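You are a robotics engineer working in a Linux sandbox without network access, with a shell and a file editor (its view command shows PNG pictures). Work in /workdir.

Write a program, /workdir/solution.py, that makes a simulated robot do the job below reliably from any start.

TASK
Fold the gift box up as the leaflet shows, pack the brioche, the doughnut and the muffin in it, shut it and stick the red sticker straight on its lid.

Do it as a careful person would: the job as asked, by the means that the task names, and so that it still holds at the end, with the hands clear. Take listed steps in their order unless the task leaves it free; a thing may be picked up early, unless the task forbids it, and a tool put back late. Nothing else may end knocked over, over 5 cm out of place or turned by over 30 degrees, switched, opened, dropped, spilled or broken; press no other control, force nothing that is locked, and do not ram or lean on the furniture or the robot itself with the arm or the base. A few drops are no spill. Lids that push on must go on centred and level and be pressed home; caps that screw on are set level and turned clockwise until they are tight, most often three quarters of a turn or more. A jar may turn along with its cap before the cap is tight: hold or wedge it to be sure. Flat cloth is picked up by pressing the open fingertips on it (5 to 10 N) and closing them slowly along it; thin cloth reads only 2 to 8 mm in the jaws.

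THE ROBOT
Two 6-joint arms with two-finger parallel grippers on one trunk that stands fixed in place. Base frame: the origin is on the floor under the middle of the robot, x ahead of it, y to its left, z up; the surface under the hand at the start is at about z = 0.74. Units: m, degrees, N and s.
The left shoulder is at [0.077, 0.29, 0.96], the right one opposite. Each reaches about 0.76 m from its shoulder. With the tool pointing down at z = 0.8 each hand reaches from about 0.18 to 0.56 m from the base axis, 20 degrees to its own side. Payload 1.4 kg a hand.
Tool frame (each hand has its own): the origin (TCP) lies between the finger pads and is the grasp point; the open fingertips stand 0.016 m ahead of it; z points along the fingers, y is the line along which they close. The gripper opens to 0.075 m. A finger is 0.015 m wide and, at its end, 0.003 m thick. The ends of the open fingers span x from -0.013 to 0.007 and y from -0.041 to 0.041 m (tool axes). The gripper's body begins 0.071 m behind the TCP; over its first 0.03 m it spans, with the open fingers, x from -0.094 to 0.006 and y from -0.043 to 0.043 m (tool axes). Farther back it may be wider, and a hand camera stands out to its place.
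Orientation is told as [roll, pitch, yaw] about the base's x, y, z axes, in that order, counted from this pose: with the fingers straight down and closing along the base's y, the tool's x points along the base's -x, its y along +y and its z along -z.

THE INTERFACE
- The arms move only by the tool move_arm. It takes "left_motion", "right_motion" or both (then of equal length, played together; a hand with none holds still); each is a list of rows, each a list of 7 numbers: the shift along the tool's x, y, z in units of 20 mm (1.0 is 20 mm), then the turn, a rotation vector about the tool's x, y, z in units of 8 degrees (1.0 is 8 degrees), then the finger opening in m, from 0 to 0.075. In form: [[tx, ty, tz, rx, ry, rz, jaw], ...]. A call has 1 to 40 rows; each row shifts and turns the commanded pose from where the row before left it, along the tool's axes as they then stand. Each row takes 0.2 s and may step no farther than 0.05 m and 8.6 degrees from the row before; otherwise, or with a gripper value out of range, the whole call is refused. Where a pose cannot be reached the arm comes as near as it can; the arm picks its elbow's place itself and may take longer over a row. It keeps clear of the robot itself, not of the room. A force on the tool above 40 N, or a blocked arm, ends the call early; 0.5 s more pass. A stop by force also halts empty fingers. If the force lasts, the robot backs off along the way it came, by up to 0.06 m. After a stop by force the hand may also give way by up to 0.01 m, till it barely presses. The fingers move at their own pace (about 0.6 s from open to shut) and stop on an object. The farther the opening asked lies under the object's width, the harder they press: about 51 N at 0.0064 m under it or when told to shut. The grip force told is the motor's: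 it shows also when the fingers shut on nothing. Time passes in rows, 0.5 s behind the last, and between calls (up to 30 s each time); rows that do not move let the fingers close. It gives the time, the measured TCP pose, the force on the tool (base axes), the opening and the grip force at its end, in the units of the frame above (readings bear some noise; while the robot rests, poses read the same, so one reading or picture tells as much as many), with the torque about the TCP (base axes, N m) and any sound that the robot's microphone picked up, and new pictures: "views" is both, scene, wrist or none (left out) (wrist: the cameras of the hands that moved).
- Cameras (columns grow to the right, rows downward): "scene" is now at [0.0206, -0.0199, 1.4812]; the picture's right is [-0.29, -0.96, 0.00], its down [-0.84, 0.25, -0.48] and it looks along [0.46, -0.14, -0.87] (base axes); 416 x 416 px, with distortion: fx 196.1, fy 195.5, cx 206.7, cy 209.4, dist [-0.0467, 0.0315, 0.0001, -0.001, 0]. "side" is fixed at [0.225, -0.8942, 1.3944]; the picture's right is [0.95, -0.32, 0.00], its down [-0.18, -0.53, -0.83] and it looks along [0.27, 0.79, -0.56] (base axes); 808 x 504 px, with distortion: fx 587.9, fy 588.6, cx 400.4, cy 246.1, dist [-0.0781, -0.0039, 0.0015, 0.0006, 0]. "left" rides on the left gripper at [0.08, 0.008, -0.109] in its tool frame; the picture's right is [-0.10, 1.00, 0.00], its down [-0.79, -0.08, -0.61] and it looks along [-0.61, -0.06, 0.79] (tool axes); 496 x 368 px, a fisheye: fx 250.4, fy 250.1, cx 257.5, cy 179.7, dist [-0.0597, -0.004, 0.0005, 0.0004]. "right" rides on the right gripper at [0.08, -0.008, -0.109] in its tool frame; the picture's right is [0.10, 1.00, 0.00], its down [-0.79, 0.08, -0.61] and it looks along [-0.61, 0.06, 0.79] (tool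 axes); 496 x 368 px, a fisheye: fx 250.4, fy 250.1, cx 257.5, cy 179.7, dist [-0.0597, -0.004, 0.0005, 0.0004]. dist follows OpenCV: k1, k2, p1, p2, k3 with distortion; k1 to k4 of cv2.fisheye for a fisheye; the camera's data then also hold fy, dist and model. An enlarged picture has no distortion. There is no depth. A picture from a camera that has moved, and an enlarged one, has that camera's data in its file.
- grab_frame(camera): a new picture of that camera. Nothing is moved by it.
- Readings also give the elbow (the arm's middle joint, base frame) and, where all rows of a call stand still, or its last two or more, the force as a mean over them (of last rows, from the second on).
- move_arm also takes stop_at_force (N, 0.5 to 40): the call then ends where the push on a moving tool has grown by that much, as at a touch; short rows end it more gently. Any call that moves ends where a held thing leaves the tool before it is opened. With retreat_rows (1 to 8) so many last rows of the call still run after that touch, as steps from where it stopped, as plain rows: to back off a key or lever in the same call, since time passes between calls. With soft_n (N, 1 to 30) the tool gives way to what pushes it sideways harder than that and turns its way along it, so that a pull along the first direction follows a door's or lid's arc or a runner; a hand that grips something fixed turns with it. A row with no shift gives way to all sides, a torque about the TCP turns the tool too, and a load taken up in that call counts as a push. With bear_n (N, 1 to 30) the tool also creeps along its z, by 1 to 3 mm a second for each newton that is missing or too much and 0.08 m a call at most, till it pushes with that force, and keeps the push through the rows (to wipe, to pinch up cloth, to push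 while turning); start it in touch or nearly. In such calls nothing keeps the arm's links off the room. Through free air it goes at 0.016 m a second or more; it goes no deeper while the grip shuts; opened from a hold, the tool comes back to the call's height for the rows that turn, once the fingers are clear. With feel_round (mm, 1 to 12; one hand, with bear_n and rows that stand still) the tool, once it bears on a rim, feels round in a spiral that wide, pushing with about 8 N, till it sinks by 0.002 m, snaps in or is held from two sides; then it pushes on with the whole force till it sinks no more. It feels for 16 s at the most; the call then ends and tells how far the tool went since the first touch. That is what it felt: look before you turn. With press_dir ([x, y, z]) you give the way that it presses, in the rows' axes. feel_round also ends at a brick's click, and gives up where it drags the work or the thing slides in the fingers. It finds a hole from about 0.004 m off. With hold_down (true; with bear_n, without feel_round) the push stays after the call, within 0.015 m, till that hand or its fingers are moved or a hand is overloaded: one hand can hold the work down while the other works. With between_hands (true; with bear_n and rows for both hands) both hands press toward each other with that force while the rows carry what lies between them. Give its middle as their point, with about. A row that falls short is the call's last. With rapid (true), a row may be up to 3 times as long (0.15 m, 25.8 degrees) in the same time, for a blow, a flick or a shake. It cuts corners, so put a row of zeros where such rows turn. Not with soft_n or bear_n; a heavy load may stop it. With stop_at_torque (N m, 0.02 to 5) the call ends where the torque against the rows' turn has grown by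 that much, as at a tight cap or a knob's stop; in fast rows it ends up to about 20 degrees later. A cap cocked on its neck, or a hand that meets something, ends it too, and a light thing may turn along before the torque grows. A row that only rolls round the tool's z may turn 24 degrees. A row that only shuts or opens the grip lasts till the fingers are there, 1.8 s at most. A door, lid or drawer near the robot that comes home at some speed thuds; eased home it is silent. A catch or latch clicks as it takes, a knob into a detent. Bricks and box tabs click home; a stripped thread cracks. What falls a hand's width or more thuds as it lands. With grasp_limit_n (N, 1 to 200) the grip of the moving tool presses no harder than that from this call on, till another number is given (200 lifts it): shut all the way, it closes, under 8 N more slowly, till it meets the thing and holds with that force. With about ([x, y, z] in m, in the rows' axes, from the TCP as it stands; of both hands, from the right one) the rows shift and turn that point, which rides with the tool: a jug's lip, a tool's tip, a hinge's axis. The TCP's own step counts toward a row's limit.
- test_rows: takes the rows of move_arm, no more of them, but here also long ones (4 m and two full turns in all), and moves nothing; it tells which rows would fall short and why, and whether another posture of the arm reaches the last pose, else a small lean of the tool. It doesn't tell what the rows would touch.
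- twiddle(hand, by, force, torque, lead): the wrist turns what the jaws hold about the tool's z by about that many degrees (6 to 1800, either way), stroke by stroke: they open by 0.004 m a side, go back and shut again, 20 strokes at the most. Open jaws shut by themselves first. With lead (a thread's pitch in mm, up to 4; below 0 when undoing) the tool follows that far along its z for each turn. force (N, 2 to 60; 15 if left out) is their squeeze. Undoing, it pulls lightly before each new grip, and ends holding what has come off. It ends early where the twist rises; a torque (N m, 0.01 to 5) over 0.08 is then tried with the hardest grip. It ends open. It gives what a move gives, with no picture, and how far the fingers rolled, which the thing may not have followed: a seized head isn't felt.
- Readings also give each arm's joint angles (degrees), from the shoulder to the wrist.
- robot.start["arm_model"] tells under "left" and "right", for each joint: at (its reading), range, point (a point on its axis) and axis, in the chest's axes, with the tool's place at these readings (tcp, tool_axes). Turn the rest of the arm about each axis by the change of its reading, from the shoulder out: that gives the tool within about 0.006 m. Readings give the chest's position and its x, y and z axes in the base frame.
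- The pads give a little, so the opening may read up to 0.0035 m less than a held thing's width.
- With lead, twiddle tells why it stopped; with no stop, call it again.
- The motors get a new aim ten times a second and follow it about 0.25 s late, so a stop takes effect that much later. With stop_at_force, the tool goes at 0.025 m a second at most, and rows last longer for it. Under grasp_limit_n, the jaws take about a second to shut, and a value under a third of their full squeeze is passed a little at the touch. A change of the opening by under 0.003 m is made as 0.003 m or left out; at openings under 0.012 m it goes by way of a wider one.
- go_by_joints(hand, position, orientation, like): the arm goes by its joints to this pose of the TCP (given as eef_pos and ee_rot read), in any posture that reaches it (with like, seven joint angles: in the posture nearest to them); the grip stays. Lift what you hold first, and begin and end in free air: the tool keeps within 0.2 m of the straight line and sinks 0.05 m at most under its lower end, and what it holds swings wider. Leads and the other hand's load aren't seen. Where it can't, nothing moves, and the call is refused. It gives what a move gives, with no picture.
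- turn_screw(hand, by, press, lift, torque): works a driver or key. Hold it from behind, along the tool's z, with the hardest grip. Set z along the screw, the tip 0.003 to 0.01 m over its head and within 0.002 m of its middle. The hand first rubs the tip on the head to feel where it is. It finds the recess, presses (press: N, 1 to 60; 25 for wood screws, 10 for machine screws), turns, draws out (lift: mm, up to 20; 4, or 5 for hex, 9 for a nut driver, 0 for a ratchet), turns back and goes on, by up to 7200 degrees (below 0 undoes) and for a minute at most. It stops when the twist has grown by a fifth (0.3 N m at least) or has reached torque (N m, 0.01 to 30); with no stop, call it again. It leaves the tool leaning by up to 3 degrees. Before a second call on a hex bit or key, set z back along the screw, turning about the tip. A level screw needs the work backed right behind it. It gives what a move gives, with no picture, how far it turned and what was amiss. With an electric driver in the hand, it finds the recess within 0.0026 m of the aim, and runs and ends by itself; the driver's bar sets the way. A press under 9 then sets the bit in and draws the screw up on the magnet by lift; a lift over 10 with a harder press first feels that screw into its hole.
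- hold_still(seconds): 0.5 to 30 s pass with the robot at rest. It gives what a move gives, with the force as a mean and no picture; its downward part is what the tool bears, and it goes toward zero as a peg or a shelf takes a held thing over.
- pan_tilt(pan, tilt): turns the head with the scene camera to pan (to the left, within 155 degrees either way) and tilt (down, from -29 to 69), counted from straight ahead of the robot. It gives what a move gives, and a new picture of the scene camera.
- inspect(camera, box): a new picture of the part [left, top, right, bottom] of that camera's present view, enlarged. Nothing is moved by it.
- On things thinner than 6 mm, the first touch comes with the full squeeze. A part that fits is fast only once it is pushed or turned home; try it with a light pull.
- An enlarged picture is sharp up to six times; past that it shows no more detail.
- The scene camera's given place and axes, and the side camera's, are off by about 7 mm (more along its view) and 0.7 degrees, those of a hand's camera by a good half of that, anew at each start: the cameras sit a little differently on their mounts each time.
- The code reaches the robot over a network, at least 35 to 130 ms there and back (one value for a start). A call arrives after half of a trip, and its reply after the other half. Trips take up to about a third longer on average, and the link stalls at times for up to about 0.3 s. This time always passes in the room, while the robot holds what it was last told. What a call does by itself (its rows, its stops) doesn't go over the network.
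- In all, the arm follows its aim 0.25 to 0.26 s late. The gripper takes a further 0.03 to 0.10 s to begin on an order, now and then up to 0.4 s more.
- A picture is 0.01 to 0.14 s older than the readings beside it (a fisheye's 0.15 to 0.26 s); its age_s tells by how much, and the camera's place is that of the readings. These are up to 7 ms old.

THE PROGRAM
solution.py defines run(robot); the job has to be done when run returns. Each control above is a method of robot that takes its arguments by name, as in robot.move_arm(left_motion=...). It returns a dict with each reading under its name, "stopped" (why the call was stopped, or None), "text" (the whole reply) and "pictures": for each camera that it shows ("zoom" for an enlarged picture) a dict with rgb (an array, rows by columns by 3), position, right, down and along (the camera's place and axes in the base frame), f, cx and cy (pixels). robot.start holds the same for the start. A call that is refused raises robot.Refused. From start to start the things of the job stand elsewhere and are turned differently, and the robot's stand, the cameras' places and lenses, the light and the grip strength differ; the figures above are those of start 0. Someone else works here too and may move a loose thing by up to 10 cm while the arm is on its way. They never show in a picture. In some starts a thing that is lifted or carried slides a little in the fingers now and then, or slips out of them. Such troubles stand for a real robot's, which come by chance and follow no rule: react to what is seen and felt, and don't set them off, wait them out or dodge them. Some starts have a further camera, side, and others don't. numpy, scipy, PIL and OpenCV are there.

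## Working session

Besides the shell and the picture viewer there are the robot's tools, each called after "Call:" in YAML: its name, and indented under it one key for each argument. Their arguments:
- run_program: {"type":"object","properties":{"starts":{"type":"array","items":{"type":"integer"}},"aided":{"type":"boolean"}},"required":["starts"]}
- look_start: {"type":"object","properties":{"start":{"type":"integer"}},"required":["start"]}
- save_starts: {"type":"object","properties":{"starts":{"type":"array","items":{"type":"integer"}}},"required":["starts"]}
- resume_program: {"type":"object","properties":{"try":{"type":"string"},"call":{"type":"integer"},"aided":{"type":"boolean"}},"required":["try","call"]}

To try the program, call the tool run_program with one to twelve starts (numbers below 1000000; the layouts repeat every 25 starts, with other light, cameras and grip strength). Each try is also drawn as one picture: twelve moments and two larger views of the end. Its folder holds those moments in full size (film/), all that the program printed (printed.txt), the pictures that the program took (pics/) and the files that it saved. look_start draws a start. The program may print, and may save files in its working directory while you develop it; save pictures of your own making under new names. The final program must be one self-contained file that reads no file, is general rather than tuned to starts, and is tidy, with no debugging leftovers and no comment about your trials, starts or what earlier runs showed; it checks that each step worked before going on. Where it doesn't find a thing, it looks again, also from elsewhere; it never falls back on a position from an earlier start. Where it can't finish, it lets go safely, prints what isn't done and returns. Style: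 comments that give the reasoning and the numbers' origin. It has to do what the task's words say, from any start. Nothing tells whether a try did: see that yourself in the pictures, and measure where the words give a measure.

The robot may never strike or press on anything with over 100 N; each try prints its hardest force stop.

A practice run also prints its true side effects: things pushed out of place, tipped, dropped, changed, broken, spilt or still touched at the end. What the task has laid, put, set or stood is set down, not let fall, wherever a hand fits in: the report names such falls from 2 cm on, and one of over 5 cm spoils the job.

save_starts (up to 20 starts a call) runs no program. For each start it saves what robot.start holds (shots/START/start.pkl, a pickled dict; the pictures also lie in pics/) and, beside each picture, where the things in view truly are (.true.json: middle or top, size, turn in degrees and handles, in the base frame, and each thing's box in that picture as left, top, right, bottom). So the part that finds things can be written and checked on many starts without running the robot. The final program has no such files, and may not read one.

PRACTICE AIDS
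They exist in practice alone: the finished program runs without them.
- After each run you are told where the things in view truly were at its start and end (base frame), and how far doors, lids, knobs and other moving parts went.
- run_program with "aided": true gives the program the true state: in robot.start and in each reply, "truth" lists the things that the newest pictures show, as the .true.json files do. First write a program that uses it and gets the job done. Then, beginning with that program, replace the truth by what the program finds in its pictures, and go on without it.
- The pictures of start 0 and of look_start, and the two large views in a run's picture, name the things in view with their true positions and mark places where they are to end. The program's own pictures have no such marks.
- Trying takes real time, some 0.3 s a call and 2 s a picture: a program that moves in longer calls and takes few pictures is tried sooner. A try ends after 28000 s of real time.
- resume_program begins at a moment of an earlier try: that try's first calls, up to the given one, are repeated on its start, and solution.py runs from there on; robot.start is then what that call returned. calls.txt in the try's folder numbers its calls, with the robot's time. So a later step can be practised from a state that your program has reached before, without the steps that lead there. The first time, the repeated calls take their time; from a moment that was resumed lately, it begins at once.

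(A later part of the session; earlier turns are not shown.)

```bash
        if share < 0.5:
            raise Trouble(f"the {hand.name} camera does not find the sticker")
        return seen

    def take_sticker(self, hold):
        """Takes the sticker by the 24 mm that stand out over the feeder's edge, and peels it off."""
        hand, frame = self.hands[-1], self.sticker
        at = lambda *args: tab_aim(frame, hold, *args)
        hand.travel(at(-34, -12, 36).backed(0.04))
        frame = self.spot_sticker(hand, frame, 0.012, 3)
        hand.move(at(-36, -12, 36).backed(0.01))
        hand.settle()
        frame = self.spot_sticker(hand, frame, 0.004, 1.5)
        hand.move(at(-36, -12, 36), at(-26, -12, 36), step=0.01)
        hand.settle()
        hand.move(at(-21, -3, 18), at(-18.5, 5, 4), step=0.004)
        hand.grip(0)
        hand.move(at(-24, 20), step=0.004)
        hand.move(at(-25, 50), at(-40, 80), step=0.008)
        self.note("off", hand, "red sticker")

    def place_sticker(self, hold):
        hand, other, box = self.hands[-1], self.hands[1], self.box
        lid, dab = lid_top(box), lambda *args: dab_aim(box, *args)
        self.approach(hand, tab_aim(lid, hold, 0, 60), 0)
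        hand.move(tab_aim(lid, hold, 0, 50))
        hand.settle()
        self.approach(other, dab(80, 50, 35), 0)
        # The sticker hangs straight on from the pads, with 18 of its 70 mm between them.
        R = lid.R @ rot(V, 45)
        hanging = Box(R, lid.world((0, 0, 50)) + 0.017 * R[:, 0])
        seen = self.spot_sticker(other, hanging, (0.008, 0.008, 0.003), (2, 8, 6))
        self.note("over", hand, "red sticker")
        along, aside, _ = hanging.local(seen.p)
        frame, free = Box(lid.R @ rot(W, -heading(R.T @ seen.R)), lid.world((0, -aside, 0))), 52 + along
        # With its far edge on the lid, the sticker rolls down in an arc that keeps its length.
        arc = [tab_aim(frame, hold, 35 - free * reach, free * height)
               for reach, height in ((0.7, 0.85), (0.7, 0.7), (0.81, 0.55), (0.9, 0.37), (0.95, 0.19), (0.98, 0.1))]
        hand.move(arc[0])
        hand.settle()
        hand.move(*arc[1:], step=0.004)
        # The glue holds on to the lower finger too, so the other hand presses the far end down meanwhile.
        other.move(dab(25, 20, 20), dab(20, 0, 10), dab(20, 0), dab(20, 0, 0, 4), step=0.012)
        hand.move(tab_aim(frame, hold, 35 - free, 4, 12), step=0.003)
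        hand.move(tab_aim(frame, hold, -50, 5, 12), tab_aim(frame, hold, -55, 30, 12), step=0.006)
        self.note("out", hand, "red sticker")
        self.park(hand)
        # The box would slide under a wipe, so the sticker is pressed on spot by spot.
        for u, v in ((0, 0), (-14, 0), (-28, 0), (-25, 20), (-25, -20), (10, -20), (10, 20), (29, 0)):
            other.move(other.goal.backed(0), other.goal.moved(0.008 * W), dab(u, v, 8), dab(u, v), dab(u, v, 0, 4), step=0.012)
        other.move(other.goal.moved(0.04 * W))
        self.note("dabbed", other, "red sticker")
        self.park(other)

    def label(self):
        self.find_sticker()
        self.survey()
        hold = self.best_hold(self.box)
        self.note(f"hold {hold}")
        self.take_sticker(hold)
        self.place_sticker(hold)
        self.survey(lid=(60, 93))
        lid = lid_top(self.box)
        seen, share = fit_sticker(self.head_view(lid.p, 0.1), lid, self.balls(), (0.01, 0.01, 0.001), (1, 1, 6))
        self.note(f"stuck {lid.local(seen.p)} {heading(lid.R.T @ seen.R):.1f} {share:.2f}")
        if share < 0.5:
            raise Trouble("the sticker is not on the lid")
E
cat > src/i_job.py <<'E'


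# ---------------------------------------------------------------- the job

class Job(Labeller):
    lead = 1

    def raise_walls(self):
        hand = self.raise_front()
        self.lead = hand.side
        self.raise_back(hand)

    def build_sides(self):
        for side in (-self.lead, self.lead):
            if self.box.angles["inner" + SIDE_NAME[side]] < 85:
                self.find_pastries()
                self.build_side(self.hands[side])

    def shut_lid(self):
        self.shut(sticking_aims(ORIGIN, self.best_hold(Box(np.eye(3), vec(0.38, -0.05, TABLE)))))

    def work(self):
        """Does the steps in their order. Each looks for itself at what is still to do, so it can be tried again."""
        steps = [("find the things", self.get_bearings), ("raise the front and back walls", self.raise_walls),
                 ("build the side walls", self.build_sides), ("pack the pastries", self.pack_pastries),
                 ("bend the lid's wings", self.bend_wings), ("shut the lid", self.shut_lid),
                 ("stick the sticker on", self.label)]
        for done, (what, step) in enumerate(steps):
            for attempt in range(4):
                self.note_step(done, what, attempt)
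                try:
                    if attempt and done:
                        self.survey()
                    step()
                    break
                except Trouble as why:
                    print(f"Trying to {what}: {why}.")
                    self.note_trouble()
                    self.release()
            else:
                print("Not done: " + "; ".join(what for what, _ in steps[done:]) + ".")
                return
        print("Done.")


def run(robot):
    Job(robot).work()
E
cat > dev/aid.py <<'E'


# ================================================================ development aids
import builtins, pickle, traceback, time
np.set_printoptions(precision=1, suppress=True, linewidth=200)
_LOG = open('log.txt', 'w')
def print(*a, **k):
    builtins.print(*a, **k, file=_LOG); _LOG.flush()
TRUE = {'front': 'front wall', 'back': 'back wall', 'lid': 'lid', 'tuck': 'tuck flap'}
for _s in ('left', 'right'):
    for _k, _n in dict(front_ear='front ear', back_ear='back ear', inner='inner wall', outer='outer wall', top='wall top', wing='lid wing').items():
        TRUE[f'{_k}_{_s}'] = f'{_s} {_n}'
def short(k): return k.replace('_left','L').replace('_right','R').replace('front_ear','fe').replace('back_ear','be')
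def brief(angles, least=2.5):
    return ' '.join(f"{short(k)}={v:.0f}" for k, v in angles.items() if abs(v) > least)
def ints(a): return '[' + ' '.join('%d' % x for x in np.round(a)) + ']'
class Stop(Exception): pass
class Aided(Job):
    first, last, tries, offset = 0, 9, 4, np.zeros(3)
    def __init__(self, robot):
        self.true, self.things, self.count, self.t0 = {}, {}, 0, time.time()
        super().__init__(robot); self.absorb(robot.start)
        if 'side' in robot.start.get('pictures', {}): self.side_camera = robot.start['pictures']['side']
    def absorb(self, reply):
        for t in reply.get('truth', []): self.things[t['name']] = t
        self.true = {k: self.things['gift box ' + n]['now'] for k, n in TRUE.items() if 'gift box ' + n in self.things}
    def call(self, name, **k):
        r = super().call(name, **k); self.absorb(r); self.count += 1
        if r.get('stopped') or 'out of reach' in r['text'] or any(w in r['text'].lower() for w in ('sound', 'click', 'heard', 'thud', 'leant')):
            print(f'#{self.count}   !!', [l[:170] for l in r['text'].split('\n') if not l.startswith(('left_', 'right_', 'chest', 'head', 'clock', 'left joints', 'right joints', 'stops so far', 'truth'))][:3])
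        return r
    def true_box(self):
        t = self.things['gift box']
        return Box(rot(W, t['yaw'] + 90), vec(*t['centre'][:2], TABLE), self.true)
    def note(self, tag, h=None, thing=None):
        t = self.things.get('gift box'); s = ''
        if h: s = f'err{ints(self.box.R.T @ (h.pose()[0] - h.goal.p) * 1000)} w={h.width() * 1000:.1f} F{ints(self.box.R.T @ h.force())}'
        if t and h: s += f" box{ints(self.box.local(vec(*t['centre']) + self.offset))} {wrap(t['yaw'] + 90 - heading(self.box.R)):.0f} t{t['tilt']:.0f}"
        if thing == 'pastry' and t: thing = min(PASTRIES, key=lambda n: np.linalg.norm(vec(*self.things[n]['centre']) - h.pose()[0]))
        if thing in self.things:
            o = self.things[thing]; s += f" | {thing[:6]} inhand{ints((vec(*o['centre']) + self.offset - h.pose()[0]) * 1000)} onbox{ints(self.true_box().local(vec(*o['centre'])))} t{o.get('tilt')}"
            if 'yaw' in o: s += f" yaw{wrap(o['yaw'] - t['yaw']):.0f}"
        print(f"#{self.count} {self.state['clock']:.0f}s", tag, s, brief(self.true) if h and not thing else '')
        if h: self.check()
    def keep(self, kind, view, **k):
        data = {n: v for n, v in view.data.items() if n != 'rgb'}; data['png'] = cv2.imencode('.png', view.rgb)[1].tobytes()
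        with open('recs.pkl', 'ab') as f: pickle.dump(dict(kind=kind, count=self.count, data=data, p=view.p, R=view.R, balls=self.balls(), box=(self.box.R, self.box.p, dict(self.box.angles)), true=dict(self.true), tbox=self.things.get('gift box'), **k), f)
    def wrong(self, box, ranges): return ' '.join(f'{short(k)}={box.angles[k]:.0f}({self.true.get(k, -1):.0f})' for k in ranges)
    def note_look(self, hand, view, box, twist, after, share, ranges):
        self.keep(hand.name, view, tcp=hand.pose()[0], ranges=ranges)
        if share < .55 or np.abs(twist[:3]).max() > .009 or any(abs(box.angles[k] - self.true.get(k, -99)) > 4 for k in ranges):
            print(f'#{self.count}   look {hand.name} share {share:.2f} d', ints(-twist[:3] * 1000), ints(-np.degrees(twist[3:])), 'sd', np.sqrt(np.diag(after)[:3]) * 1000, self.wrong(box, ranges))
    def note_survey(self, view, box, after, share, ranges):
        self.keep('scene', view, ranges=ranges); s = ''; bad = True
        if 'gift box' in self.things:
            T = self.true_box(); place = view.p + (box.p - view.p) * (TABLE - view.p[2]) / (box.p[2] - view.p[2]); d = place - T.p
            s = f'off{ints(d[:2] * 1000)} {wrap(heading(box.R) - heading(T.R)):.1f}'
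            bad = np.abs(d - self.offset).max() > .004 or any(abs(box.angles[k] - self.true.get(k, -99)) > 4 for k in ranges)
            if share > .65 and np.abs(d).max() < .03: self.offset = d
        if bad or share < .7: print(f'#{self.count}   survey share {share:.2f} sd', np.sqrt(np.diag(after))[[0, 1, 5]] * 1000, 'moved', ints((box.p - self.box.p) * 1000), s, self.wrong(box, ranges))
    def note_pastry(self, view, name, place, score):
        self.keep(name, view, place=place); d = (place - self.offset - self.things[name]['centre'])[:2] * 1000 if name in self.things else np.zeros(2)
        if score < .7 or np.abs(d).max() > 14: print(f'#{self.count}   {name} score {score:.2f} off{ints(d)}')
    def note_step(self, done, what, attempt):
        self.done = done; self.check(); print(f'== #{self.count} {self.state["clock"]:.0f}s real {time.time() - self.t0:.0f}s STEP {done} {what} try {attempt}')
        if done > self.last or attempt >= self.tries: raise Stop()
    def note_trouble(self):
        print('   at', ' < '.join(f'{f.name}:{f.lineno}' for f in traceback.extract_tb(__import__('sys').exc_info()[2])[:0:-1]), brief(self.true)); self.check()
        if self.box is not None and self.wide is not None: self.keep('trouble', self.head_view(self.box.world((30, 0, 30)), .28)); self.side()
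    def side(self, half=0.25):
        if hasattr(self, 'side_camera'):
            v = View(self.side_camera); P = self.box.world((20, 0, 50)); c, r = v.project(P); d = half * v.focal[0] / np.linalg.norm(P - v.p)
            self.call('inspect', camera='side', box=[int(max(0, c - d)), int(max(0, r - .62 * d)), int(min(807, c + d)), int(min(503, r + .62 * d))])
    def check(self):
        d = {k: v for k, v in self.__dict__.items() if k not in ('robot', 'hands', 't0')}
        d['state'] = {k: v for k, v in self.state.items() if k != 'pictures'}
        def pack(v):
            if isinstance(v, View): return ('@View', dict(v.__dict__, data={**v.data, 'rgb': None}, rgb=[0] * len(v.rgb)))
            return ('@' + type(v).__name__, v.__dict__) if isinstance(v, (Aim, Box)) else v
        d = {k: pack(v) for k, v in d.items()}
        if 'side_camera' in d: d['side_camera'] = {**d['side_camera'], 'rgb': None}
        hands = {s: {k: pack(v) for k, v in h.__dict__.items() if k != 'job'} for s, h in self.hands.items()}
        pickle.dump((d, hands), open(f'ck_{self.count}.pkl', 'wb'))
    def restore(self, run, count):
        def unpack(v):
            if isinstance(v, tuple) and len(v) == 2 and isinstance(v[0], str) and v[0][0] == '@':
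                o = object.__new__(globals()[v[0][1:]]); o.__dict__.update(v[1]); return o
            return v
        d, hands = pickle.load(open(f'/workdir/runs/{run}/ck_{count}.pkl', 'rb'))
        self.__dict__.update({k: unpack(v) for k, v in d.items() if k not in ('first', 'last', 'tries')})
        for s, h in hands.items(): self.hands[s].__dict__.update({k: unpack(v) for k, v in h.items()})
    def go_on(self):
        for name in ('get_bearings', 'raise_walls', 'build_sides', 'pack_pastries', 'bend_wings', 'shut_lid')[:self.done]: setattr(type(self), name, lambda self: None)
        self.work()
def run(robot):
    j = Aided(robot)
    try: experiment(j, j.hands[1], j.hands[-1])
    except Stop: pass
    except Exception: print(traceback.format_exc()[-700:])
    print(f'== END #{j.count} {j.state["clock"]:.0f}s real {time.time() - j.t0:.0f}s', brief(j.true))
E
cat > dev/full.py <<'E'
def experiment(j, L, R):
    j.tries = 2
    j.work()
E
dev/mk.sh dev/full.py; wc -l solution.py; python3 -m pyflakes solution.py 2>/dev/null | head
```

```text
2097 solution.py
```

```bash
cd /workdir && ls && wc -l src/* dev/aid.py solution.py
```

```text
__pycache__
dev
mock
pics
runs
shots
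solution.py
src
start0
   239 src/a_geometry.py
   343 src/b_vision.py
   222 src/c_hand.py
    75 src/c_station.py
   284 src/c_work.py
   164 src/d_move.py
   190 src/e_walls.py
   131 src/f_sides.py
   191 src/g_lid.py
   108 src/h_sticker.py
    47 src/i_job.py
   100 dev/aid.py
  2097 solution.py
  4191 total
```

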